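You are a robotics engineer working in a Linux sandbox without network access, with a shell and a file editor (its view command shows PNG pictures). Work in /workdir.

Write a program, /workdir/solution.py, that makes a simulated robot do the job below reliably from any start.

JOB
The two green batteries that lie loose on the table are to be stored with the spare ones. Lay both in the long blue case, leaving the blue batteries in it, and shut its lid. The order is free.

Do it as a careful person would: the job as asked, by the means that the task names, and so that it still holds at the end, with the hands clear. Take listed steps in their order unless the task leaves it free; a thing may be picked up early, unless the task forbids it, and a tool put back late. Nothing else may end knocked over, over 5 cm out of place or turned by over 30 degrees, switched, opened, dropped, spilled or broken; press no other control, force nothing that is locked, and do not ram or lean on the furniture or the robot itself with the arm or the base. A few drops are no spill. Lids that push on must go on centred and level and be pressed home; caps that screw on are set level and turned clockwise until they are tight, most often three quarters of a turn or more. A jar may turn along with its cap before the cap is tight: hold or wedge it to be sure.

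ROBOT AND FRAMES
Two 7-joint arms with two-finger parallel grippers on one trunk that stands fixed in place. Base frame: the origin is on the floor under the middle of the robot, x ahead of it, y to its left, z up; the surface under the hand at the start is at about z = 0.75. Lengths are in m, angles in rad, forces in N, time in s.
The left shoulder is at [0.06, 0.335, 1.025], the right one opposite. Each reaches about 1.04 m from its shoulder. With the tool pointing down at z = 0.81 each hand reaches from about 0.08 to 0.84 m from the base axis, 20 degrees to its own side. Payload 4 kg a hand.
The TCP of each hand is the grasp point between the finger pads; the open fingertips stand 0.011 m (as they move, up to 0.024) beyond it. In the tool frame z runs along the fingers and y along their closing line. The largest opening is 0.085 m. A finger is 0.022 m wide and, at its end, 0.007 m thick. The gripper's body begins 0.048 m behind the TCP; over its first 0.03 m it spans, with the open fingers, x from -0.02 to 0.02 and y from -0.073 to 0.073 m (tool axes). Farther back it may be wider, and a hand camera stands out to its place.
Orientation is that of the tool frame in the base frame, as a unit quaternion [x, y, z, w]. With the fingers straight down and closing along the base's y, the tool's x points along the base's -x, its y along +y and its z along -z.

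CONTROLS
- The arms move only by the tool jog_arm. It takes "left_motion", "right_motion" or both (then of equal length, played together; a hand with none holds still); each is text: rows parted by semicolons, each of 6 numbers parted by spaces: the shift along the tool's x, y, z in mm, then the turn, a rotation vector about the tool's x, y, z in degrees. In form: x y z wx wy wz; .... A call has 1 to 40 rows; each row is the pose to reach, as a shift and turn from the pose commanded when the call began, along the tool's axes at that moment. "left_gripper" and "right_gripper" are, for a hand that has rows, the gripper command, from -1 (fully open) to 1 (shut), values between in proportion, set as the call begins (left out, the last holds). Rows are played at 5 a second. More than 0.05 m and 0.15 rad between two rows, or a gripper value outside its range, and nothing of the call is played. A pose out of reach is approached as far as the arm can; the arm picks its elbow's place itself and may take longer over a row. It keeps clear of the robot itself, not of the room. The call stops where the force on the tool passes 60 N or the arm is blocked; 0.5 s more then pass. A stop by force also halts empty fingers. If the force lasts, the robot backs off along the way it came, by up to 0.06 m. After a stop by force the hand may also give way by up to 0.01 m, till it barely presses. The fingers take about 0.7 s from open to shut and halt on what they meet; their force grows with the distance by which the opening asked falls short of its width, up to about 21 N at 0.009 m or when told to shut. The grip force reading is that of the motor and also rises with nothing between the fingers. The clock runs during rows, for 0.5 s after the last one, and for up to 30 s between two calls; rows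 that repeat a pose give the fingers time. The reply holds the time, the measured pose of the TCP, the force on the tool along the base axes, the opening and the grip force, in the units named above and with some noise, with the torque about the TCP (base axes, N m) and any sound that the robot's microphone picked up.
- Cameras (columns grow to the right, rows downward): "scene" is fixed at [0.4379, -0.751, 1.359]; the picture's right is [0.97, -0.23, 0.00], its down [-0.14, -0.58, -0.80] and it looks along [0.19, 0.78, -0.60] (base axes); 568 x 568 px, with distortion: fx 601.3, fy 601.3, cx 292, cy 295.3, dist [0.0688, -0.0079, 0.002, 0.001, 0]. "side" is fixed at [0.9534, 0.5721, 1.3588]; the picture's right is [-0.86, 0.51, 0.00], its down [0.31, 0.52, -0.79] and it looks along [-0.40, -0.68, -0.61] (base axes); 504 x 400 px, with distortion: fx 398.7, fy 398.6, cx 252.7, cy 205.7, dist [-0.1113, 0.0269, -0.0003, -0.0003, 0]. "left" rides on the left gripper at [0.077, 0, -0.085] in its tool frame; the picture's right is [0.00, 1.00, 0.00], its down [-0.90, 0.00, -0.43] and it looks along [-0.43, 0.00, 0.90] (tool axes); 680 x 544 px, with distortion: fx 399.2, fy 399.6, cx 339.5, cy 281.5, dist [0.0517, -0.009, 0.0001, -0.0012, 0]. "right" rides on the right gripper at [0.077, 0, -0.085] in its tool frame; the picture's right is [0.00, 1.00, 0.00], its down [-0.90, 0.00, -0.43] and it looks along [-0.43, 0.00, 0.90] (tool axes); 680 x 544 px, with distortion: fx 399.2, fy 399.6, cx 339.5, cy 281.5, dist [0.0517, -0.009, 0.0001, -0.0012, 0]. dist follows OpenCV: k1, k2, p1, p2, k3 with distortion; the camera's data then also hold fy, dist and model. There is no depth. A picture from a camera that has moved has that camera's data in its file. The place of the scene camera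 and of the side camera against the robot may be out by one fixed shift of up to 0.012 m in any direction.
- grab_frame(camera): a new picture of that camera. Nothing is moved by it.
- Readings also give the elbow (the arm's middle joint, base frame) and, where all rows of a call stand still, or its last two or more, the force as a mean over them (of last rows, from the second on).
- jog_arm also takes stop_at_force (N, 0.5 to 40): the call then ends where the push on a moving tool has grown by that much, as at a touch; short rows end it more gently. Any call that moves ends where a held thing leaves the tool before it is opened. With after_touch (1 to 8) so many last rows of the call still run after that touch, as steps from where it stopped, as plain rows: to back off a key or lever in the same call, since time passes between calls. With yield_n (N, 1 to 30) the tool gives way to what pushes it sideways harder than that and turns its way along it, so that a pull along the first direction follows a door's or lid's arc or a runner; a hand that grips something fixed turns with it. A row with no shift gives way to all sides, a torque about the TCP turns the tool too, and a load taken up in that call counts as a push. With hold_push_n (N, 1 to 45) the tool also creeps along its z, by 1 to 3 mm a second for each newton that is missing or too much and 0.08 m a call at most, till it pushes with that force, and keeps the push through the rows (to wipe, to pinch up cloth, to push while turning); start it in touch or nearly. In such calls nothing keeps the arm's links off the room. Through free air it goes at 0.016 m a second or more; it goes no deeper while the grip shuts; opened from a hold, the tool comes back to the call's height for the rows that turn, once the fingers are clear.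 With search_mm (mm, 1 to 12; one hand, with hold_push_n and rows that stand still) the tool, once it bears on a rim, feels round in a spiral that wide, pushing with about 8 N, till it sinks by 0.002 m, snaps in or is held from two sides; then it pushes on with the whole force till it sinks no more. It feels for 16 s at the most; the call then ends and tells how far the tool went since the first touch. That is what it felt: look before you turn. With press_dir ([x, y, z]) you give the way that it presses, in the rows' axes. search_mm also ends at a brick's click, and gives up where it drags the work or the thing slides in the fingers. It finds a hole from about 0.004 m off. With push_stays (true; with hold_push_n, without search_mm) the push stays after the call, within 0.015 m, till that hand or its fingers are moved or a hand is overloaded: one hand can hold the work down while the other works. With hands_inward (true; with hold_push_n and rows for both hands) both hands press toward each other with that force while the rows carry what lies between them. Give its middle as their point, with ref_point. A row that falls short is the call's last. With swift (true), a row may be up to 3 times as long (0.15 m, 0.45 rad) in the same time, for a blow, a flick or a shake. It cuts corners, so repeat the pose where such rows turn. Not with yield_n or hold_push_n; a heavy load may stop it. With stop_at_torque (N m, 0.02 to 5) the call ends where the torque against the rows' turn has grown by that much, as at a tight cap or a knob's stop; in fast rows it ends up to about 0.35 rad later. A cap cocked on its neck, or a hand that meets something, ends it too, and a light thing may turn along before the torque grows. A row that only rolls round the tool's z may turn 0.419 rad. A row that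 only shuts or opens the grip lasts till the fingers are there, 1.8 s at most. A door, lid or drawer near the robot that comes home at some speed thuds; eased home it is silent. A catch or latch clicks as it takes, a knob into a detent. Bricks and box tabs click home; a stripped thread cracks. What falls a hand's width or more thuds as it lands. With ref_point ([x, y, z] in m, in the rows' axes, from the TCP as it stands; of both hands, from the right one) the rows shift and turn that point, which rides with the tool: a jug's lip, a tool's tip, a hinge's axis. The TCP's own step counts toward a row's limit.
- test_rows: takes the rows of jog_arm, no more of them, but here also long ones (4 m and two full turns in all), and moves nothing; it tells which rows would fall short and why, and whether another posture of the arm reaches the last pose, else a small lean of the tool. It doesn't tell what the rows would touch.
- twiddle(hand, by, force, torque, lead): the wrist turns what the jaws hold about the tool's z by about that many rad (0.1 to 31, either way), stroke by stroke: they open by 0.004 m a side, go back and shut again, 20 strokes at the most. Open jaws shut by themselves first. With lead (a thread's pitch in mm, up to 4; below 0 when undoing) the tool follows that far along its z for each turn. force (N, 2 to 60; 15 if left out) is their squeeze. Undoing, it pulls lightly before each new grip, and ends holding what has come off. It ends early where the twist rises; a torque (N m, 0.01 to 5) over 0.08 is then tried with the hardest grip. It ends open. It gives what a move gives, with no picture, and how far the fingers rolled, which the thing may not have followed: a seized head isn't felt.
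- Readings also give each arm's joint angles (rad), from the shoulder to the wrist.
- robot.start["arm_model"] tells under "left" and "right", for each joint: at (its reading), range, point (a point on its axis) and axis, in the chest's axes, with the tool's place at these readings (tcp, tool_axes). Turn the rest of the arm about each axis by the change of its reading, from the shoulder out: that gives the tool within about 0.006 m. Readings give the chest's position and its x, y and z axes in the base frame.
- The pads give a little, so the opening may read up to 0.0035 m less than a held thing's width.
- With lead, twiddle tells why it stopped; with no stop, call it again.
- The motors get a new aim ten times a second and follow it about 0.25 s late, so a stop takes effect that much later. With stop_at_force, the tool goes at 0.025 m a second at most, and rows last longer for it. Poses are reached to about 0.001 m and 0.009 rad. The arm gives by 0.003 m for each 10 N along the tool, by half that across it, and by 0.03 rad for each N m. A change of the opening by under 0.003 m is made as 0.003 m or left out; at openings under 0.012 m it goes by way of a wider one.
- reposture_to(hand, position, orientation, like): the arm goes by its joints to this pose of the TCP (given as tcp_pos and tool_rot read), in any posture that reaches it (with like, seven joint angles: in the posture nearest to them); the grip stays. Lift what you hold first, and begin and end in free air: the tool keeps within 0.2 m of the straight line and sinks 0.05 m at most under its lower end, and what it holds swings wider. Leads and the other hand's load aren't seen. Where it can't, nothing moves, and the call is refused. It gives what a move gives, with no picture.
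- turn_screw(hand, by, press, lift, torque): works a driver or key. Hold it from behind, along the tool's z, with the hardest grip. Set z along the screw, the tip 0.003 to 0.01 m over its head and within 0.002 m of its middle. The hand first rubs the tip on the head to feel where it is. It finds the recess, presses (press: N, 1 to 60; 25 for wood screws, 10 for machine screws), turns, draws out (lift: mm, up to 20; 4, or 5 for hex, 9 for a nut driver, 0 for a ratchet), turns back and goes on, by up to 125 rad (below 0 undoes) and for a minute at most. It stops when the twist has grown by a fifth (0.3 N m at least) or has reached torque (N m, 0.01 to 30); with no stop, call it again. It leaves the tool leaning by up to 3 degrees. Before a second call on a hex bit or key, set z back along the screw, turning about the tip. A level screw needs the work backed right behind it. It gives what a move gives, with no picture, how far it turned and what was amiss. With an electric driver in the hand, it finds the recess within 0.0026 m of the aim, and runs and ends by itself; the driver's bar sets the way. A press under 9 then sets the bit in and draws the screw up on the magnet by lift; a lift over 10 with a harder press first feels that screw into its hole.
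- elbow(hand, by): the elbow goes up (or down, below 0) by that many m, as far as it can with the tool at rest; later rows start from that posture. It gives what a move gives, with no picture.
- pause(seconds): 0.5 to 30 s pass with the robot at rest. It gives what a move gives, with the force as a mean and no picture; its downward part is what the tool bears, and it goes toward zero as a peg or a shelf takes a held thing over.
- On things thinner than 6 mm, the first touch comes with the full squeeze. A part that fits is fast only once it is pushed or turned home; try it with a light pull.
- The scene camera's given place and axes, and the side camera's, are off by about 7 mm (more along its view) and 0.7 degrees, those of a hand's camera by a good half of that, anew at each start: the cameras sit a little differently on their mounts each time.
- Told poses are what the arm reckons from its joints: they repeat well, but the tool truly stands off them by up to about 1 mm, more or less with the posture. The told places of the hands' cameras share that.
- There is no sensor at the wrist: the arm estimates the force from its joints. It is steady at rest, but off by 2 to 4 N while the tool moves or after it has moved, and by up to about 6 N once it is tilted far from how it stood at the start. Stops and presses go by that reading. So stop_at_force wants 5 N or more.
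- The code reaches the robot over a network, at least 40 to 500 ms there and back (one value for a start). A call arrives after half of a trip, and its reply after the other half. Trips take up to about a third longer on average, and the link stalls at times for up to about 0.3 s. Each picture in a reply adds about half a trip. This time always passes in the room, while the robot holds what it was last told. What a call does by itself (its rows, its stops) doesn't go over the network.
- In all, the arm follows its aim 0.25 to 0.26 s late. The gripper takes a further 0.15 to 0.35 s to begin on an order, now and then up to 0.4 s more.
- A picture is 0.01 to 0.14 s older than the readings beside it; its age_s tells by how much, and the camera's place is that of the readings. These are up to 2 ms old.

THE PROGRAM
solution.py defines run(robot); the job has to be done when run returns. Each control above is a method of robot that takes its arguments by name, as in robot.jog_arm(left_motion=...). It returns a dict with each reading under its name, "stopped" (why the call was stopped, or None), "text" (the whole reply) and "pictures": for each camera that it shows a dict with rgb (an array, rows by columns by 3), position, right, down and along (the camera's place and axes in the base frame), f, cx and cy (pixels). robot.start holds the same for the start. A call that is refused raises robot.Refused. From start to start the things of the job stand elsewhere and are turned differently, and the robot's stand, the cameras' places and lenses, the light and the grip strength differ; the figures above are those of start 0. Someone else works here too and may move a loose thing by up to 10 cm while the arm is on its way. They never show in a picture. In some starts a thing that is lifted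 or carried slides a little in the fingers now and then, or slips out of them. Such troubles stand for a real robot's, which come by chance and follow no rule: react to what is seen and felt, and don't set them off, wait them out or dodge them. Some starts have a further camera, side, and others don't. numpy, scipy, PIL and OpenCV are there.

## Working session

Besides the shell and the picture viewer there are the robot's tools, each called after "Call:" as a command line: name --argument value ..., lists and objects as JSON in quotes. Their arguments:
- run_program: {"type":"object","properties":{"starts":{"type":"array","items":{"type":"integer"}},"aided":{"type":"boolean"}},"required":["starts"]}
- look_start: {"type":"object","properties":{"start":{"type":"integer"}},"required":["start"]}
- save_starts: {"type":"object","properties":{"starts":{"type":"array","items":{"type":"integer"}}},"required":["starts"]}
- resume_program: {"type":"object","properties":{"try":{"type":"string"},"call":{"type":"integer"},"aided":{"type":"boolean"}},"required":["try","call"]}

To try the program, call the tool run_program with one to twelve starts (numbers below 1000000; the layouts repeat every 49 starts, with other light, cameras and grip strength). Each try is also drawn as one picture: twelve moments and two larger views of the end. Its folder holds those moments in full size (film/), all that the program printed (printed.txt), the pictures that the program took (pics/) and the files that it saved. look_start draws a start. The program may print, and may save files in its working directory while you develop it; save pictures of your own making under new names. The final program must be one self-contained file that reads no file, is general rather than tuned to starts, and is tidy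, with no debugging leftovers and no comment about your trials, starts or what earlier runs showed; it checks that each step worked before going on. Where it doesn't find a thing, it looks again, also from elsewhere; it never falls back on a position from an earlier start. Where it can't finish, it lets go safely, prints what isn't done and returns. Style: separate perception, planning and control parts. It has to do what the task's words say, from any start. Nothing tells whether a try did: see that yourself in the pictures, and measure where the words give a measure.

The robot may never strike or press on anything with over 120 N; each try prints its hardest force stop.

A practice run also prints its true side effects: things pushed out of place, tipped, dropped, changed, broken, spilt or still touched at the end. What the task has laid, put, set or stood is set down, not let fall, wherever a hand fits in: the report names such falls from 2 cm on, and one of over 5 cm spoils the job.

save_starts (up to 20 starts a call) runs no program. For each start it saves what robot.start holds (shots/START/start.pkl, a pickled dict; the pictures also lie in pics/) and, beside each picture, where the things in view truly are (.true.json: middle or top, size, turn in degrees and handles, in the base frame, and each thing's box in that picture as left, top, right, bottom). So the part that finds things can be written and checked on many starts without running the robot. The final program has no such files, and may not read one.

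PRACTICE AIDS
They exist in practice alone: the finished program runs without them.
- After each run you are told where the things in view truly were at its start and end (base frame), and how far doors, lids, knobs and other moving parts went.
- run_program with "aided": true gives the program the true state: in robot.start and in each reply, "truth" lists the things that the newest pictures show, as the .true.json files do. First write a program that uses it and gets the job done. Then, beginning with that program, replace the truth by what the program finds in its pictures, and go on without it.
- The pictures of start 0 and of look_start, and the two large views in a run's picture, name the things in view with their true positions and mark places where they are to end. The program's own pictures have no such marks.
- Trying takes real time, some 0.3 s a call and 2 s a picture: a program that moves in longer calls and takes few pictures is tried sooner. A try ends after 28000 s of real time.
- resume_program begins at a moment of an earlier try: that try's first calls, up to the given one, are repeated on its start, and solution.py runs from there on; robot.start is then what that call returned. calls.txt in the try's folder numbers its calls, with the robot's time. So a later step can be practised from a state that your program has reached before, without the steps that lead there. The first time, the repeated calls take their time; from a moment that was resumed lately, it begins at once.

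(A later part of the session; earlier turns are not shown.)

```bash
cd /workdir && cat dev/p2_perception.py
```

```text
# ======================================================================================
# Perception
# ======================================================================================

def ramp(value, low, high):
    return np.clip((value - low) / (high - low), 0, 1)


def climb(score, start, steps, halvings):
    """Maximise a score by a pattern search whose steps are halved that many times."""
    best = np.array(start, float)
    best_score = score(best)
    moves = np.vstack([np.diag(steps), -np.diag(steps)])
    for _ in range(halvings + 1):
        for _ in range(40):
            origin = best
            for move in moves:
                trial = score(best + move)
                if trial > best_score:
                    best, best_score = best + move, trial
            if best is origin:
                break
            trial = score(2 * best - origin)
            if trial > best_score:
                best, best_score = 2 * best - origin, trial
        moves = moves / 2
    return best, best_score


class View:
    """An undistorted picture with its camera, and each pixel's share in each colour class."""

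    def __init__(self, picture, mount_error=None):
        self.camera = Pose(np.array(picture["position"]),
                           np.column_stack([picture["right"], picture["down"], picture["along"]]))
        if mount_error is not None:
            self.camera = self.camera @ mount_error
        self.lens = np.array([[picture["f"], 0, picture["cx"]],
                              [0, picture.get("fy", picture["f"]), picture["cy"]], [0, 0, 1]])
        distortion = np.array(picture.get("dist", np.zeros(5)), float)
        self.rgb = cv2.undistort(np.ascontiguousarray(picture["rgb"]), self.lens, distortion).astype(np.float32)
        self.shape = self.rgb.shape[:2]
        self._classify()

    def _classify(self):
        """Colours are taken relative to the table's wood, which removes the light's cast."""
        smooth = cv2.GaussianBlur(self.rgb, (0, 0), 0.8)
        logs = np.log(smooth + 4)
        red, blue = logs[..., 0] - logs[..., 1], logs[..., 2] - logs[..., 1]
        woody = (red - blue > 0.22) & (smooth.sum(axis=2) > 60)
        if woody.any():
            red, blue = red - np.median(red[woody]), blue - np.median(blue[woody])
        tint = -(red + 0.3 * blue)
        lit = ramp(smooth.max(axis=2), 10, 22)
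        cool, tinted = ramp(blue, 0.10, 0.22), ramp(tint, 0.06, 0.15)
        self.green = lit * ramp(tint - np.maximum(blue, 0), 0.08, 0.20)
        self.blue = lit * ramp(blue + 0.5 * red, 0.36, 0.46) * ramp(blue, 0.5, 0.6)
        self.wood = lit * (1 - cool) * (1 - tinted)
        self.cyan = lit * cool * tinted * (1 - self.green) * (1 - self.blue)
        self.pale = lit * cool * (1 - tinted) * (1 - self.blue)

    def project(self, points):
        rays = self.camera.local(points) @ self.lens.T
        return rays[..., :2] / np.maximum(rays[..., 2:], 0.01)

    def onto_level(self, pixels, z):
        """Where the rays through these pixels meet the level z."""
        pixels = np.asarray(pixels, float)
        rays = np.column_stack([pixels, np.ones(len(pixels))]) @ np.linalg.inv(self.lens).T @ self.camera.axes.T
        return self.camera.position + rays * (z - self.camera.position[2]) / np.minimum(rays[:, 2:], -0.02)

    def sample(self, image, points):
        return map_coordinates(image, np.moveaxis(self.project(points), -1, 0)[::-1], order=1)

    def silhouette(self, solids):
        """The pixels that these convex solids cover, as a window of the picture and a mask in it."""
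        outlines = [self.project(solid) for solid in solids]
        corners = np.vstack(outlines)
        low = np.clip(corners.min(axis=0), 0, np.subtract(self.shape[::-1], 1)).astype(int)
        high = np.clip(corners.max(axis=0) + 2, low + 1, self.shape[::-1]).astype(int)
        mask = np.zeros((high - low)[::-1], np.uint8)
        for outline in outlines:
            hull = cv2.convexHull(np.round((outline - low) * 16).astype(np.int32))
            cv2.fillConvexPoly(mask, hull, 1, shift=4)
        return (slice(low[1], high[1]), slice(low[0], high[0])), mask

    def total(self, image, solids):
        window, mask = self.silhouette(solids)
        return cv2.mean(image[window], mask)[0] * cv2.countNonZero(mask)

    def area(self, solid):
        return max(cv2.contourArea(cv2.convexHull(self.project(solid).astype(np.float32))), 1.0)

    def blobs(self, image, z, smallest, largest):
        """Each patch of a class whose area at level z is in this range, as points at that level."""
        count, labels, stats, centres = cv2.connectedComponentsWithStats((image > 0.5).astype(np.uint8))
        for label in range(1, count):
            middle, right, below = self.onto_level(centres[label] + [(0, 0), (1, 0), (0, 1)], z)
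            area = stats[label, cv2.CC_STAT_AREA] * abs(np.cross(right - middle, below - middle)[2])
            if stats[label, cv2.CC_STAT_AREA] >= 8 and smallest < area < largest and in_workspace(middle):
                yield self.onto_level(np.argwhere(labels == label)[:, ::-1], z)


def in_workspace(point):
    return 0.25 < point[0] < 1.15 and abs(point[1]) < 0.65


def find_mount_error(picture):
    """How a hand's camera sits off its told place, from the outline of the open fingertips."""
    view = View(picture)
    near, far, inner, outer, tip = 0.0089, -0.0106, 0.0426, 0.0509, 0.01145
    edges = np.array([[(near, outer, tip - 0.0055), (near, outer, tip - 0.0007)],
                      [(near, outer - 0.0007, tip), (near, inner + 0.0009, tip)],
                      [(near - 0.003, inner, tip), (far + 0.004, inner, tip)],
                      [(far, inner, tip - 0.004), (far, inner, tip - 0.020)]])
    edges = np.vstack([edges, edges[:, ::-1] * (1, -1, 1)])
    vividness = 2 * view.rgb.max(axis=2) - view.rgb.min(axis=2)

    def error_pose(values):
        return Pose(values[:3], turn(Z, values[3]))

    def contrast(values, image, reach):
        view.camera = Pose(CAMERA_POSITION, CAMERA_AXES) @ error_pose(values)
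        start, end = view.project(edges[:, 0]), view.project(edges[:, 1])
        along = (end - start) / np.linalg.norm(end - start, axis=1, keepdims=True)
        across = reach * along[:, ::-1] * (-1, 1)
        pixels = np.linspace(start, end, 12)
        outside, inside = (map_coordinates(image, (pixels + side * across).T[::-1], order=1) for side in (1, -1))
        return np.tanh(np.maximum(outside - inside, 0) / 60).mean()

    found = np.zeros(4)
    for reach in (10, 4, 1.5):
        image = cv2.GaussianBlur(vividness, (0, 0), reach / 2)
        steps = reach * np.array([0.0003, 0.0003, 0.0005, 0.002 if reach < 10 else 0])
        found, quality = climb(lambda values: contrast(values, image, reach), found, steps, 3)
    return error_pose(found), quality


def case_evidence(view):
    return view.cyan + 0.3 * view.blue - view.wood - 0.15 * view.pale


def case_match(view, case):
    """How well the case's silhouette agrees with the cyan in a picture, from 0 to 1."""
    window, mask = view.silhouette(case.solids())
    inside = np.zeros(view.shape, bool)
    inside[window] = mask > 0
    _, labels = cv2.connectedComponents((view.cyan > 0.5).astype(np.uint8))
    touched = np.isin(labels, labels[inside & (labels > 0)])
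    agreed = view.cyan[inside].sum()
    disputed = view.wood[inside].sum() + view.cyan[touched & ~inside].sum()
    least = 0.35 * view.area(case.solids()[0])
    return agreed / (max(agreed, least) + disputed)


def fit_case(views, guess, step=0.004, halvings=4, free_lid=False):
    """The case near the guess that explains these pictures best, and its score."""
    middle = guess.frame.position
    evidence = [(view, case_evidence(view), np.sum((view.camera.position - middle) ** 2) / view.lens[0, 0] ** 2)
                for view in views]

    def score(values):
        solids = replace(guess, **dict(zip(("x", "y", "yaw", "lid"), values))).solids()
        return sum(weight * view.total(image, solids) for view, image, weight in evidence)

    count = 4 if free_lid else 3
    start, steps = (guess.x, guess.y, guess.yaw, guess.lid), (step, step, 12 * step, 20 * step)
    values, best = climb(score, start[:count], steps[:count], halvings)
    return replace(guess, **dict(zip(("x", "y", "yaw", "lid"), values))), best


def find_case(views, lid=LID_UPRIGHT):
    """Search the pictures for the case; None if nothing there has its shape."""
    seeds = []
    for view in views:
        for patch in view.blobs(view.cyan, TABLE_Z + 0.03, 0.004, 0.07):
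            middle = patch.mean(axis=0)
            if all(np.linalg.norm(middle - seed) > 0.07 for seed in seeds):
                seeds.append(middle)
    rough = [fit_case(views, Case(x, y, yaw, lid), 0.016, 1)
             for (x, y, _), yaw in product(seeds, np.arange(12) * 30 * DEG)]
    rough.sort(key=lambda fit: -fit[1])
    fine = sorted((fit_case(views, case, 0.004, 2) for case, _ in rough[:8]), key=lambda fit: -fit[1])
    for case, _ in fine:
        if max(case_match(view, fit_case([view], case, 0.004, 1)[0]) for view in views) > 0.88:
            return case
    return None


def find_spares(view, case):
    """Boxes, in the case's frame, round the blue batteries that lie in the tray."""
    corner = np.array([CASE_WALL - CASE_HALF_LENGTH, CASE_WALL - CASE_HALF_WIDTH])
    spots = corner + 0.001 * np.moveaxis(np.indices(np.round(-2000 * corner).astype(int)), 0, -1)
    cells = case.frame.place(np.dstack([spots, np.full(spots.shape[:2], CASE_WALL + BATTERY_RADIUS)]))
    blue, pale = (np.uint8(view.sample(image, cells) > 0.5) for image in (view.blue, view.pale))
    blue = cv2.morphologyEx(blue, cv2.MORPH_OPEN, np.ones((2, 2)))
    joined = cv2.morphologyEx(blue | pale & cv2.dilate(blue, np.ones((39, 39))), cv2.MORPH_CLOSE, np.ones((5, 5)))
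    count, labels = cv2.connectedComponents(joined)
    patches = [spots[labels == label] for label in range(1, count) if blue[labels == label].sum() > 120]
    return [Box.spanning(Pose(np.zeros(3)), np.r_[patch.min(axis=0) - 0.002, CASE_WALL],
                         np.r_[patch.max(axis=0) + 0.002, CASE_WALL + 2 * BATTERY_RADIUS]) for patch in patches]


class BatteryEvidence:
    """What a picture tells of green batteries near a point, with their lettering and gloss filled in."""

    def __init__(self, view, point):
        pixels = 0.003 * view.lens[0, 0] / np.linalg.norm(point - view.camera.position)
        disc = cv2.getStructuringElement(cv2.MORPH_ELLIPSE, (2 * int(np.clip(pixels, 1, 15)) + 1,) * 2)
        self.view = view
        self.green = cv2.morphologyEx(view.green, cv2.MORPH_CLOSE, disc)
        self.body = self.green - (1 - self.green) * (view.wood + 0.5 * (view.cyan + view.pale + view.blue))
        self.cap = 0.5 * (view.pale - view.wood - 0.3 * view.cyan) - self.green

    def _over_side(self, image, battery, start, end):
        """The sum of an image over a stretch of the battery's side, without the end that faces the camera."""
        facing = end if battery.axis @ (self.view.camera.position - battery.centre) > 0 else start
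        return (self.view.total(image, [battery.stretch(start, end)])
                - self.view.total(image, [battery.stretch(facing, facing)]))

    def score(self, battery):
        return (self._over_side(self.body, battery, 0, GREEN_LENGTH)
                + self._over_side(self.cap, battery, GREEN_LENGTH, BATTERY_LENGTH - 0.001))

    def match(self, battery):
        """How far the picture shows a green cylinder with a white cap there, from 0 to 1."""
        view = self.view
        body = battery.stretch(0.004, GREEN_LENGTH - 0.004, radius=0.0055)
        cap = battery.stretch(GREEN_LENGTH + 0.006, BATTERY_LENGTH - 0.004, radius=0.005)
        halo = battery.stretch(-0.012, BATTERY_LENGTH + 0.012, radius=0.018)
        filled = view.total(self.green, [body]) / view.area(body)
        whole = view.total(self.green, [battery.stretch(-0.002, GREEN_LENGTH + 0.002, radius=0.009)])
        alone = whole / max(view.total(self.green, [halo]), 1.0)
        capped = view.total(view.pale + view.cyan, [cap]) / view.area(cap)
        return min(filled, 1.0) * ramp(alone, 0.3, 0.65) * (0.3 + 0.7 * ramp(capped, 0.1, 0.5))


def find_batteries(view, case):
    """The green batteries that lie in view, on the table or in the case, each with its match."""
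    joined = cv2.morphologyEx(view.green, cv2.MORPH_CLOSE, np.ones((3, 3)))
    found = []
    for patch in view.blobs(joined, TABLE_Z + BATTERY_RADIUS, 0.00012, 0.0016):
        middle = patch.mean(axis=0)
        evidence = BatteryEvidence(view, middle)
        level = TABLE_Z + BATTERY_RADIUS + (CASE_WALL if case is not None and case.covers(middle) else 0)
        along = np.linalg.svd(patch - middle, full_matrices=False)[2][0]

        def lying(values):
            axis = heading(values[2])
            return Battery(np.r_[values[:2], level] + axis * (BATTERY_LENGTH - GREEN_LENGTH) / 2, axis)

        fits = [climb(lambda values: evidence.score(lying(values)), (*middle[:2], bearing(along) + flip),
                      (0.003, 0.003, 0.2), 4) for flip in (0, np.pi)]
        battery = lying(max(fits, key=lambda fit: fit[1])[0])
        found.append((battery, evidence.match(battery)))
    return distinct([pair for pair in found if pair[1] > 0.35], 0.01)


def find_held(view, tool, expected):
    """The battery between the fingers, in the tool frame, as it may have slid from where it is expected."""
    evidence = BatteryEvidence(view, tool.place(expected.centre))
    area = view.area(expected.carried_by(tool).stretch(0, GREEN_LENGTH))

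    def slid(values):
        return Battery(expected.centre + values[0] * X + values[1] * Z, turn(Y, values[2]) @ expected.axis)

    def score(values):
        return evidence.score(slid(values).carried_by(tool)) / area - 0.03 * np.sum(np.abs(values) / (0.004, 0.004, 0.15))

    held = slid(climb(score, np.zeros(3), (0.004, 0.004, 0.15), 4)[0])
    return held, evidence.match(held.carried_by(tool))


def distinct(matches, spacing):
    """Of batteries nearer to each other than the spacing, keep the best match."""
    kept = []
    for battery, match in sorted(matches, key=lambda pair: -pair[1]):
        if all(np.linalg.norm(battery.centre - other.centre) > spacing for other, _ in kept):
            kept.append((battery, match))
    return kept


class TableMap:
    """Where pictures have shown the bare table, on a grid."""
    CORNER, CELL, SHAPE = np.array([0.1, -0.8]), 0.005, (240, 320)

    def __init__(self):
        spots = self.CORNER + self.CELL * np.moveaxis(np.indices(self.SHAPE), 0, -1)
        self.cells = np.dstack([spots, np.full(self.SHAPE, TABLE_Z)])
        self.bare = np.zeros(self.SHAPE, np.uint8)
        self.distances = np.zeros(self.SHAPE)

    def add(self, view):
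        self.bare |= view.sample(view.wood, self.cells) > 0.5
        speckless = cv2.morphologyEx(self.bare, cv2.MORPH_CLOSE, np.ones((3, 3)))
        self.distances = self.CELL * cv2.distanceTransform(speckless, cv2.DIST_L2, 3)

    def room(self, points):
        """How far the bare table reaches all round each point."""
        return map_coordinates(self.distances, ((points[:, :2] - self.CORNER) / self.CELL).T, order=0)
```

```bash
cd /workdir && cat dev/p3_planning.py; cat sheet.py; ls runs/006_start0/film; sed -n 15,32p runs/006_start0/calls.txt
```

```text
# ======================================================================================
# Planning
# ======================================================================================

EASY_REACH, FULL_REACH = 0.66, 0.729    # from the shoulder to the wrist
HOVER_Z = TABLE_Z + 0.15                # a hand at this height passes over the open lid
TRANSIT_Z = TABLE_Z + 0.20
RIM_LIFT = 0.028                        # takes the fingertips and a battery above the tray's rim
AMPLE_GAP, LEAST_GAP = 0.012, 0.0015
FLOOR_GAP = 0.0012
LONGEST_DROP = 0.017
PUSH_RADIUS = 0.058                     # how far from the hinge the lid is pushed
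LID_WIDE = 93 * DEG
RELAY_COST = 3.0                        # of setting a battery down on the way and taking it anew
EASY_LAYING_COST = 2.6


class Arm:
    """The kinematics of one arm, from the model that the robot gives."""

    def __init__(self, start, name):
        model = start["arm_model"][name]
        chest = Pose(np.array(start["chest position"]), np.array(start["chest axes"]).T)
        self.name = name
        self.rest = np.array(model["at"])
        self.low, self.high = np.array(model["range"]).T
        self.pivots = chest.place(model["point"])
        self.axes = [unit(chest.axes @ axis) for axis in model["axis"]]
        self.tool = chest @ Pose(np.array(model["tcp"]), Rotation.from_matrix(model["tool_axes"]).as_matrix().T)
        self.shoulder = self.pivots[0] + self.axes[0] * ((self.pivots[1] - self.pivots[0]) @ self.axes[0])
        self.wrist = self.tool.local(self.pivots[5])[2]

    def forward(self, joints):
        """The tool's pose, and each joint's pivot and axis."""
        link, pivots, axes = Pose(np.zeros(3)), [], []
        for pivot, axis, angle in zip(self.pivots, self.axes, joints - self.rest):
            pivots.append(link.place(pivot))
            axes.append(link.axes @ axis)
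            turned = link.axes @ turn(axis, angle)
            link = Pose(pivots[-1] - turned @ pivot, turned)
        return link @ self.tool, np.array(pivots), np.array(axes)

    def solve(self, pose, seed):
        """Joints near the seed that reach the pose with the upper arm rolled as in the seed, or None."""
        joints = np.array(seed, float)
        for _ in range(40):
            tool, pivots, axes = self.forward(joints)
            miss = np.r_[pose.position - tool.position, 0.3 * rotation_vector(pose.axes @ tool.axes.T)]
            if np.linalg.norm(miss) < 0.0005:
                return (joints + np.pi) % (2 * np.pi) - np.pi
            rates = np.column_stack([np.cross(axes, tool.position - pivots), 0.3 * axes, 0.02 * np.eye(7)[2]])
            step = np.linalg.solve(rates @ rates.T + 1e-4 * np.eye(7), rates @ np.r_[miss, 0.02 * (seed[2] - joints[2])])
            joints += step * min(1.0, 0.4 / np.abs(step).max())
            joints[3] = max(joints[3], 0.1)
        return None

    def margin(self, joints, path):
        """How near the joints come to their limits along a path; below 0 if they can't follow it."""
        least = np.inf
        for pose in path:
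            reached = self.solve(pose, joints)
            if reached is None or np.abs(reached - joints).max() > np.pi:
                return -1.0
            joints = reached
            least = min(least, np.minimum(joints - self.low, self.high - joints).min())
        return least

    def posture(self, path):
        """Joints with the elbow high for the first pose, from which the arm can follow the path, or None."""
        for upper_arm, last in product((0.0, -0.4, 0.4, -0.8, 0.8), (-1.6, 1.6)):
            joints = self.solve(path[0], (bearing(path[0].position - self.shoulder), 0.8, upper_arm, 1.2, 0, 1, last))
            if joints is not None and self.margin(joints, path) > 0.2:
                return joints
        return None

    def reach(self, axes, positions):
        return np.linalg.norm(positions + self.wrist * axes[:, 2] - self.shoulder, axis=-1)

    def strain(self, axes, positions):
        """The cost of stretching the arm to these positions of the tool."""
        reach = self.reach(axes, positions)
        return np.where(reach < FULL_REACH, 1.5 * ramp(reach, EASY_REACH, FULL_REACH) ** 2, np.inf)

    def raised(self, pose, z):
        """The pose lifted to this height, and drawn in towards the shoulder as far as reach demands."""
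        pose = pose.at_height(max(z, pose.position[2]))
        outward = pose.place(self.wrist * Z) - self.shoulder
        excess = np.linalg.norm(outward[:2]) - np.sqrt((FULL_REACH - 0.005) ** 2 - outward[2] ** 2)
        return pose.shifted(-max(excess, 0.0) * heading(bearing(outward)))


@dataclass
class World:
    """What is known of the table. What lies in the case is kept in the case's frame."""
    table: TableMap
    case: Case = None
    spares: list = field(default_factory=list)
    stored: list = field(default_factory=list)
    loose: list = field(default_factory=list)

    def contents(self):
        return self.spares + [battery.box() for battery in self.stored]

    def obstacles(self, leave_out=None):
        return (self.case.walls() + [box.carried_by(self.case.frame) for box in self.contents()]
                + [battery.box() for battery in self.loose if battery is not leave_out] + self.case.lid_boxes())

    def clutter(self, points):
        """The share of these points that hang over something other than the bare table or the case."""
        return np.mean((self.table.room(points) == 0) & ~self.case.covers(points, 0.03))


@dataclass
class Aim:
    """One orientation and opening of the tool, with the positions to try it at and their costs."""
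    axes: np.ndarray
    opening: float
    positions: np.ndarray
    costs: np.ndarray


@dataclass
class Move:
    """A way down for one arm, from a hover through a pose just above the goal to the goal."""
    arm: Arm
    path: list
    opening: float
    posture: np.ndarray
    cost: float

    def carried_by(self, change, tolerance):
        """The move following a small change of its target's pose; None if the change calls for a new plan."""
        path = [change @ pose for pose in self.path]
        distance, angle = path[-1].gap(self.path[-1])
        in_reach = all(self.arm.reach(pose.axes, pose.position) < FULL_REACH + 0.003 for pose in path)
        return replace(self, path=path) if in_reach and distance + 0.03 * angle < tolerance else None


def tool_axes(yaw, pitch=0.0, roll=0.0):
    """Fingers down and the camera's side towards the yaw; pitch raises that side, roll leans sideways."""
    return turn(Z, yaw) @ turn(X, roll) @ turn(Y, -pitch) @ np.diag([1.0, -1.0, -1.0])


def lean_cost(axes):
    """Upright is best, and a lowered camera is worse than a raised one."""
    return 3 * (1 + axes[2, 2]) + 3 * min(axes[2, 0], 0.0) ** 2


def crowding(gaps):
    return np.where(gaps < LEAST_GAP, np.inf, 3 * (1 - gaps / AMPLE_GAP) ** 2)


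def clearance(boxes, points, shifts):
    """For each shift of the points, their least distance from the boxes, up to an ample gap."""
    gaps = np.full(len(shifts), AMPLE_GAP)
    for box in boxes:
        alive = gaps >= LEAST_GAP
        if not alive.any():
            break
        local, moves, reach = box.pose.local(points), shifts[alive] @ box.pose.axes, box.half + AMPLE_GAP
        near = np.all((local + moves.max(axis=0) > -reach) & (local + moves.min(axis=0) < reach), axis=1)
        if near.any():
            gaps[alive] = np.minimum(gaps[alive], box.distance(points[near] + shifts[alive, None]).min(axis=1))
    return gaps


def way_down(arm, goal, points, boxes, case):
    """The freest of several paths from a hover to the goal, and its least gap."""
    above = goal.shifted(RIM_LIFT * Z)
    lean = -(HOVER_Z - above.position[2]) * goal.axes[:, 2] * (1, 1, 0)
    along, back = case.frame.axes[:, 0], case.frame.axes[:, 1]
    best, widest = None, -np.inf
    for offset in (lean, lean - 0.03 * back, 0 * lean, lean + 0.03 * back, lean + 0.05 * along, lean - 0.05 * along):
        hover = arm.raised(above.shifted(offset), HOVER_Z)
        gap = clearance(boxes, points, np.linspace(above.position, hover.position, 12)).min()
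        if gap > widest + 0.001:
            best, widest = [hover, above, goal], gap
    return best, widest


def best_move(arm, aims, world, boxes, load=np.empty((0, 3)), limit=np.inf):
    """The cheapest aim that is free, in reach and has a way down, as a move; None if none is under the limit."""
    priced = [(aim.costs + arm.strain(aim.axes, aim.positions) + lean_cost(aim.axes), aim) for aim in aims]
    best = None
    for costs, aim in sorted(priced, key=lambda pair: pair[0].min()):
        if costs.min() >= limit:
            break
        positions, costs = aim.positions[costs < limit], costs[costs < limit]
        gripper = gripper_points(aim.opening) @ aim.axes.T
        gaps = clearance(boxes, gripper, positions)
        gaps[positions[:, 2] + gripper[:, 2].min() < TABLE_Z] = 0.0
        for index in np.argsort(costs + crowding(gaps))[:3]:
            cost = costs[index] + 2 * world.clutter(gripper[::10] + positions[index])
            if cost + crowding(gaps[index]) >= limit:
                continue
            goal = Pose(positions[index], aim.axes)
            path, gap = way_down(arm, goal, np.vstack([gripper, load @ aim.axes.T]), boxes, world.case)
            cost += crowding(min(gap, gaps[index]))
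            posture = arm.posture(path) if cost < limit else None
            if posture is not None:
                best, limit = Move(arm, path, aim.opening, posture, float(cost)), float(cost)
    return best


def plan_view(arms, target, height=HOVER_Z, case=None):
    """A move to where a hand's camera looks down on the target, from in front of the lid if a case is given."""
    options = []
    for yaw, pitch, roll in product(np.arange(12) * 30, (-10, 10, 25, 40), (0, -18, 18, -36, 36)):
        axes = tool_axes(yaw * DEG, pitch * DEG, roll * DEG)
        sight, mount = axes @ CAMERA_AXES[:, 2], axes @ CAMERA_POSITION
        camera = target + sight * (height + mount[2] - target[2]) / sight[2]
        cost = 5 * (1 + sight[2]) + 0.3 * lean_cost(axes)
        if case is not None:
            cost += 4 * ramp(case.lid_frame.local(camera)[2], -0.04, 0.0)
        options += [(cost + arm.strain(axes, camera - mount) + np.linalg.norm(camera - mount - arm.shoulder),
                     arm, Pose(camera - mount, axes)) for arm in arms]
    for cost, arm, pose in sorted(options, key=lambda option: option[0]):
        posture = arm.posture([pose]) if np.isfinite(cost) else None
        if posture is not None:
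            return Move(arm, [pose], FULL_OPENING, posture, cost)
    return None


def plan_parking(arm):
    pose = Pose(arm.shoulder + (0.26, np.copysign(0.13, arm.shoulder[1]), 0.03), tool_axes(0.0))
    return Move(arm, [pose], FULL_OPENING, arm.posture([pose]), 0.0)


@dataclass(frozen=True)
class Grip:
    """A battery is taken by its sides or its ends, upright or pitched, and at or short of its middle."""
    pitch: float
    by_ends: bool = False
    overhang: float = 0.0

    @property
    def width(self):
        return BATTERY_LENGTH if self.by_ends else 2 * BATTERY_RADIUS

    @property
    def cost(self):
        return 1.0 * self.by_ends + 60 * self.overhang

    def held(self):
        """The battery in the tool frame, as deep between the pads as the table allows."""
        axes, tip = tool_axes(0, self.pitch), fingertip(self.width)
        level, up = axes[0], axes[2]
        lowest = np.array([-np.copysign(FINGER_HALF_WIDTH, self.pitch), 0, tip])
        line = lowest + (BATTERY_RADIUS - FLOOR_GAP) * up + np.linspace(-0.025, 0.025, 201)[:, None] * level
        on_pad = (np.abs(line[:, 0]) <= FINGER_HALF_WIDTH) & (line[:, 2] <= tip)
        return Battery(line[on_pad].mean(axis=0) + self.overhang * level, Y if self.by_ends else level)


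GRIPS = ([Grip(pitch * DEG) for pitch in (0, -10, 10, 20, 30, 39, 47, 54)]
         + [Grip(pitch * DEG, overhang=0.013) for pitch in (0, 15, 30, 45)]
         + [Grip(pitch * DEG, by_ends=True) for pitch in (0, 20, 36, 50)])


def plan_pick(arm, grip, battery, world):
    """A move to take the battery in this grip; askew fingers turn it into line as they shut."""
    held, aims = grip.held(), []
    for flip, skew in product((0, 180), (0,) if grip.by_ends or grip.overhang else (0, -12, 12, -24, 24)):
        axes = tool_axes(bearing(battery.axis) + (flip + skew + 90 * grip.by_ends) * DEG, grip.pitch)
        aims.append(Aim(axes, grip.width + 0.02 + 0.0006 * abs(skew), np.array([battery.centre - axes @ held.centre]),
                        np.array([grip.cost + (skew / 16) ** 2])))
    return best_move(arm, aims, world, world.obstacles(battery), held.surface_points())


def plan_laying(arm, grip, held, world, places, limit=np.inf):
    """A move to lay the held battery at one of the places, each a bearing with centres and their costs."""
    opening, load = grip.width + 0.008, held.surface_points()
    solid = np.vstack([gripper_points(grip.width), gripper_points(opening), load])
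    level = 0.0 if grip.by_ends else np.arctan(held.axis[2] / held.axis[0])
    aims = []
    for pitch, roll in product(level + np.arange(-50, 51, 10) * DEG, np.arange(-50, 51, 10) * DEG):
        leaning = tool_axes(0, pitch, roll)
        least_drop = ((held.centre - solid) @ leaning[2]).max() - BATTERY_RADIUS + FLOOR_GAP / 2
        if least_drop > LONGEST_DROP or not -21 * DEG < pitch < 58 * DEG:
            continue
        for drop, (yaw, centres, costs), flip in product((least_drop, LONGEST_DROP), places, (0, np.pi)):
            costs = costs + (drop / 0.0055) ** 2
            hopeful = costs + lean_cost(leaning) < limit
            if hopeful.any():
                axes = turn(Z, yaw + flip - bearing(leaning @ held.axis)) @ leaning
                positions = centres[hopeful] + drop * Z - axes @ held.centre
                behind_lid = (axes @ CAMERA_POSITION) @ world.case.frame.axes[:, 1] > 0
                aims.append(Aim(axes, opening, positions, costs[hopeful] + 0.3 * behind_lid))
    return best_move(arm, aims, world, world.obstacles(), load, limit)


def places_in_case(world):
    """The free places on the tray's floor. While another battery is to follow, those that leave it room are best."""
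    local = np.array(list(product(np.arange(-0.088, 0.089, 0.004), np.arange(-0.02, 0.021, 0.004),
                                  [CASE_WALL + BATTERY_RADIUS])))
    centres, boxes, places = world.case.frame.place(local), world.obstacles(), []
    stations = np.arange(CASE_WALL - CASE_HALF_LENGTH, CASE_HALF_LENGTH - CASE_WALL, 0.002)
    for box in world.spares:
        stations = stations[np.abs(stations - box.pose.position[0]) > box.half[0]]
    for angle in np.arange(12) * 15 * DEG:
        lying = Battery(np.zeros(3), heading(world.case.yaw + angle)).surface_points()
        costs = 0.5 * crowding(clearance(boxes, lying, centres))
        if not world.stored:
            beyond = (stations - local[:, :1]) / (lying @ world.case.frame.axes[:, 0]).max()
            costs += 3 * ramp(0.002 * np.maximum((beyond > 1).sum(axis=1), (beyond < -1).sum(axis=1)), 0.085, 0.04) ** 2
        free = np.isfinite(costs)
        if free.any():
            places.append((world.case.yaw + angle, centres[free], costs[free]))
    return places


def places_on_table(world):
    """Bare places, well away from everything, that both arms reach with ease."""
    centres = np.array(list(product(np.arange(0.45, 0.78, 0.03), np.arange(-0.3, 0.31, 0.03),
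                                    [TABLE_Z + BATTERY_RADIUS])))
    room = np.min([world.table.room(centres), *[box.distance(centres) for box in world.obstacles()]], axis=0)
    costs = 6 * ramp(room, 0.13, 0.05) + 30 * np.sum((centres[:, :2] - (0.58, 0.0)) ** 2, axis=1)
    chosen = [index for index in np.argsort(costs) if room[index] > 0.05][:30]
    return [(yaw, centres[chosen], costs[chosen]) for yaw in np.array([-30, 0, 30]) * DEG] if chosen else []


@dataclass
class Transfer:
    """How a battery is taken up, and whether it goes into the case or first to a handier place."""
    grip: Grip
    pick: Move
    direct: bool


def plan_transfer(arms, world, battery, laying_limit=np.inf):
    """The best arm and grip for taking this battery up and laying it in the case, or None."""
    places = places_in_case(world)
    picks = {(arm, grip): plan_pick(arm, grip, battery, world) for grip, arm in product(GRIPS, arms)}
    ranked = sorted(picks, key=lambda key: picks[key].cost if picks[key] else np.inf)
    easiest = picks[ranked[0]]
    if easiest is None:
        return None
    best, limit = None, np.inf
    for arm, grip in ranked:
        pick, relayed = picks[arm, grip], easiest.cost + RELAY_COST + grip.cost + lean_cost(tool_axes(0, grip.pitch))
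        direct = pick is not None and pick.cost <= relayed
        cost = pick.cost if direct else relayed
        laying = plan_laying(arm, grip, grip.held(), world, places, min(limit - cost, laying_limit))
        if laying is not None:
            best = Transfer(grip, pick, True) if direct else Transfer(ranked[0][1], easiest, False)
            limit = cost + laying.cost
    return best


def touching_lid(case, angle, side, axes, station):
    """Where shut fingers touch the lid at this angle, on its outside (1) or inside (-1), this far along it."""
    lid = replace(case, lid=angle).lid_frame @ Pose(LID_THICKNESS / 2 * Z)
    position = lid.place((station, -PUSH_RADIUS, 0)) - fingertip(0) * axes[:, 2]
    x, y, z = lid.local(gripper_points(0) @ axes.T + position).T
    over = (np.abs(x) < CASE_HALF_LENGTH + 0.004) & (y < 0) & (y > -HINGE_Y - CASE_HALF_WIDTH - 0.002)
    return Pose(position + side * (LID_THICKNESS / 2 - (side * z[over]).min()) * lid.axes[:, 2], axes)


def plan_push(arms, world, angle):
    """A move that brings shut fingers next to the lid, from where they can push it to this angle, or None."""
    case, stations, best = world.case, np.arange(-0.08, 0.081, 0.02), None
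    side = np.sign(case.lid - angle)
    for arm in arms:
        aims = []
        for yaw, pitch in product(np.arange(12) * 30 * DEG, np.array([0, 12, 24, 34, 43, 52]) * DEG):
            axes = tool_axes(case.yaw + yaw, pitch)
            first, last = (touching_lid(case, lid, side, axes, 0.0).position + np.outer(stations, case.frame.axes[:, 0])
                           for lid in (case.lid, angle))
            costs = arm.strain(axes, last) + (stations / 0.07) ** 2 + 0.15 * (1 + np.sin(yaw))
            aims.append(Aim(axes, 0.0, first + 0.014 * side * case.lid_frame.axes[:, 2], costs))
        best = best_move(arm, aims, world, world.obstacles(), limit=best.cost if best else np.inf) or best
    return best


def lid_arc(case, start, angle):
    """The poses by which the fingers, from their start next to the lid, push it to this angle."""
    station = case.frame.local(start.place(fingertip(0) * Z))[0]
    return [touching_lid(case, lid, np.sign(case.lid - angle), start.axes, station)
            for lid in np.linspace(case.lid, angle, int(abs(case.lid - angle) / (6 * DEG)) + 2)]
import pickle,numpy as np,cv2,sys
S=pickle.load(open(sys.argv[1]+'/shots.pkl','rb'))
idx=list(map(int,sys.argv[2].split(',')));n=int(sys.argv[3])
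ims=[]
for i in idx:
    im=S[i][1]['rgb'];im=(255*(im/255.)**0.75).astype(np.uint8);im=cv2.resize(im,(680,544));cv2.putText(im,str(i),(5,25),0,0.9,(255,0,0),2);ims.append(im)
while len(ims)%n: ims.append(ims[0]*0)
cv2.imwrite('pics/m.png',np.vstack([np.hstack(ims[i:i+n]) for i in range(0,len(ims),n)])[...,::-1])
print(len(S))
00_0s.png
01_7s.png
02_13s.png
03_19s.png
04_26s.png
05_36s.png
06_46s.png
07_54s.png
08_59s.png
09_66s.png
10_72s.png
11_73s.png
15 27.1 s jog_arm
16 29.5 s jog_arm
17 29.5 s grab_frame
18 30.8 s jog_arm
19 35.5 s reposture_to
20 36.5 s jog_arm
21 36.5 s grab_frame
22 38.4 s jog_arm
23 38.4 s grab_frame
24 41.4 s jog_arm
25 44.7 s reposture_to
26 46.4 s jog_arm
27 54.0 s reposture_to
28 55.4 s jog_arm
29 55.5 s grab_frame
30 57.4 s jog_arm
31 57.5 s grab_frame
32 59.4 s jog_arm
```

```bash
cd /workdir && python sheet.py runs/006_start0 0,4,5,6 2
```

```text
12
```

View /workdir/pics/m.png

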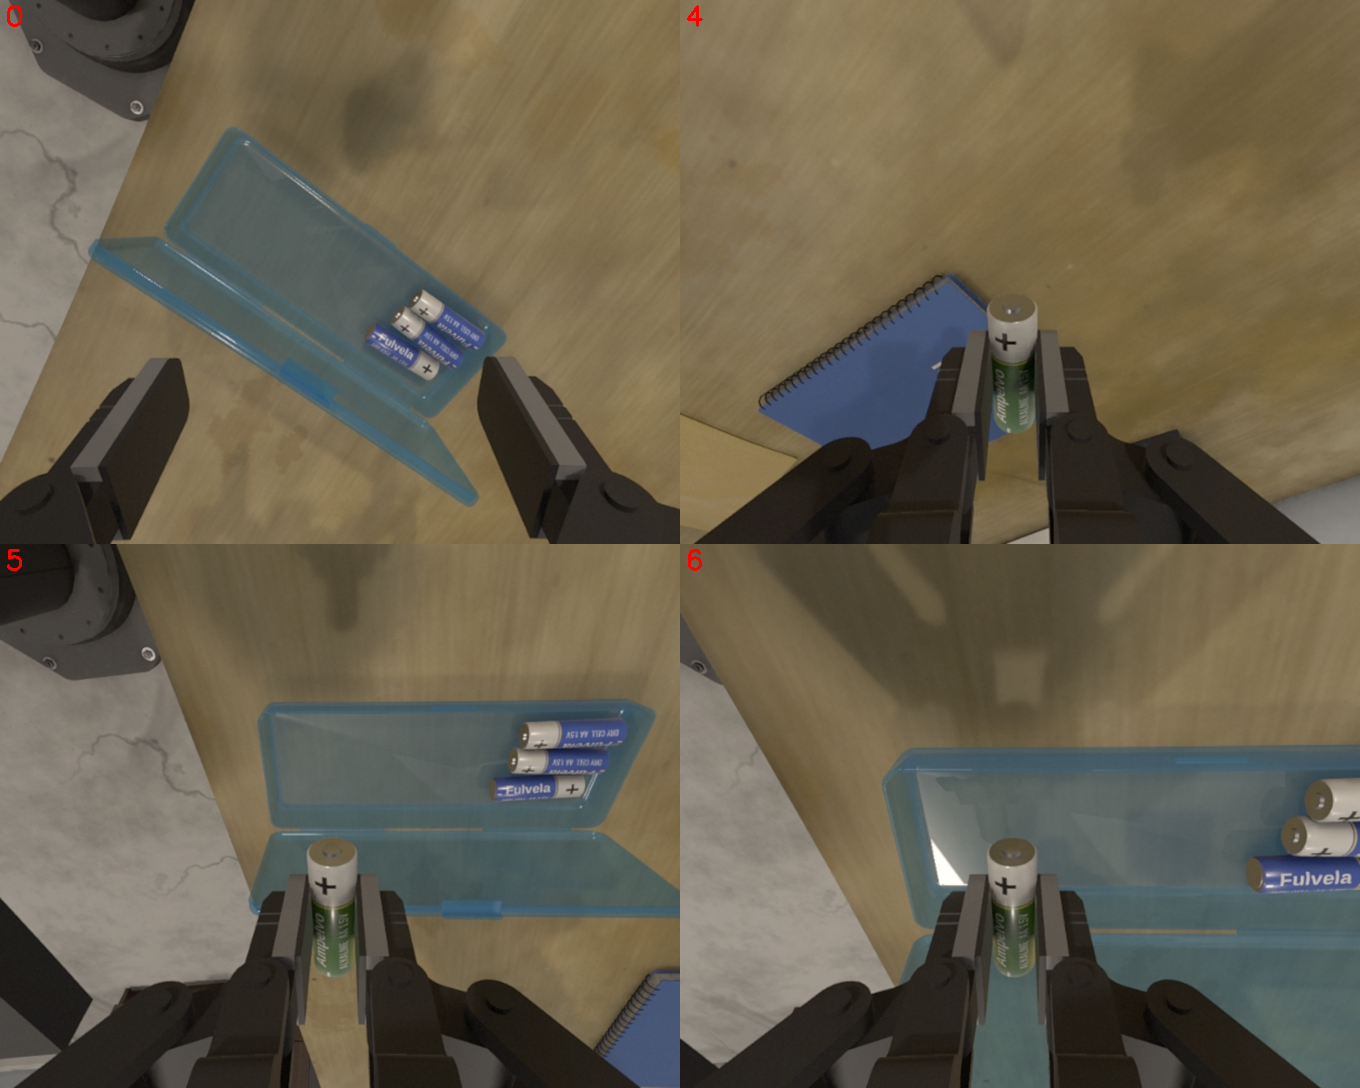

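```bash
cd /workdir && cat > solution.py <<'EOF'
import numpy as np, pickle
from scipy.spatial.transform import Rotation
def run(robot):
    R = Rotation.from_quat(robot.start['right_tool_rot']).as_matrix()
    d = R.T @ np.array([0,0,20.])
    S=[]
    for i in range(7):
        r = robot.jog_arm(right_motion=f"{d[0]} {d[1]} {d[2]} 0 0 0")
        print(r['right_tcp_pos'], r['right_force'], r.get('heard'))
        for cam in ('side','right'):
            f = robot.grab_frame(camera=cam)
            S.append((cam, f['pictures'][cam], f.get('truth')))
        print([(x['name'], x.get('centre'), x.get('now')) for x in f.get('truth') if 'case' in x['name']])
    pickle.dump(S, open('shots.pkl','wb'))
EOF
```

```text
(no output)
```

Call:
resume_program --try "006_start0" --call 23 --aided true

```text
start 0: the program ran to its end; ended at 45 s after 21 calls; force stops 0; side effects: blue case was pushed out of place; remote cell is still touched; picture: runs/007_start0/film.png
truly, at the start (base frame, m): remote battery middle [0.774, -0.313, 0.757], turned 136.0 degrees; blue case top [0.58, -0.136, 0.754], turned 173.0 degrees; remote battery middle [0.765, 0.234, 0.757], turned 109.0 degrees; blue case lid middle [0.575, -0.172, 0.809], turned to 79.9 degrees (shut 0.0, open 95.0); blue case middle [0.58, -0.136, 0.76], turned 173.0 degrees; new battery middle [0.636, -0.156, 0.761], turned -3.0 degrees; new battery middle [0.644, -0.14, 0.761], turned 172.0 degrees; new battery middle [0.648, -0.124, 0.761], turned 175.0 degrees
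truly, at the end (base frame, m): remote battery middle [0.52, -0.131, 0.93], turned 83.0 degrees; blue case top [0.55, -0.129, 0.812], turned 165.0 degrees; remote battery middle [0.765, 0.234, 0.757], turned 109.0 degrees; blue case lid middle [0.571, -0.175, 0.856], turned to 83.4 degrees (shut 0.0, open 95.0); blue case middle [0.554, -0.13, 0.817], turned 165.0 degrees; new battery middle [0.612, -0.141, 0.775], turned 164.0 degrees; new battery middle [0.604, -0.17, 0.775], turned -12.0 degrees; new battery middle [0.616, -0.126, 0.775], turned 166.0 degrees
truly, parts that move: blue case lid turns from 0 (shut) to 95 (open) degrees: 79.9 at the start, 79.9 to 83.4 on the way, 83.4 at the end; tester cradle spring slides from 0 (shut) to 6 (open) mm: -0 at the start, -0 to -0 on the way, -0 at the end; test button slides from 0 (shut) to 3 (open) mm: -0 at the start, -0 to -0 on the way, -0 at the end
[0.5214, -0.1246, 0.8301] [0.3, 0.6, -1.3] None
[('blue case', None, None), ('blue case lid', [0.575, -0.172, 0.809], 79.9), ('blue case', [0.58, -0.136, 0.76], None)]
[0.5213, -0.1255, 0.8497] [0.2, -1.3, -0.9] None
[('blue case', None, None), ('blue case lid', [0.575, -0.172, 0.809], 79.9), ('blue case', [0.58, -0.136, 0.76], None)]
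[0.5212, -0.1256, 0.8701] [-0.1, -0.4, -0.8] None
[('blue case', None, None), ('blue case lid', [0.581, -0.172, 0.818], 80.5), ('blue case', [0.581, -0.136, 0.77], None)]
[0.5215, -0.1249, 0.8891] [-1.2, -0.1, -0.8] None
[('blue case', None, None), ('blue case lid', [0.588, -0.173, 0.828], 81.3), ('blue case', [0.584, -0.135, 0.781], None)]
[0.5212, -0.125, 0.9102] [1.1, 0.9, -1.1] None
[('blue case', None, None), ('blue case lid', [0.594, -0.175, 0.837], 81.7), ('blue case', [0.584, -0.135, 0.791], None)]
[0.521, -0.1251, 0.9294] [0.9, 0.8, -1.0] None
[('blue case', None, None), ('blue case lid', [0.584, -0.175, 0.847], 82.6), ('blue case', [0.57, -0.134, 0.803], None)]
[0.5211, -0.1243, 0.9493] [0.5, 0.0, -1.4] None
[('blue case', None, None), ('blue case lid', [0.571, -0.175, 0.856], 83.4), ('blue case', [0.554, -0.13, 0.817], None)]
```

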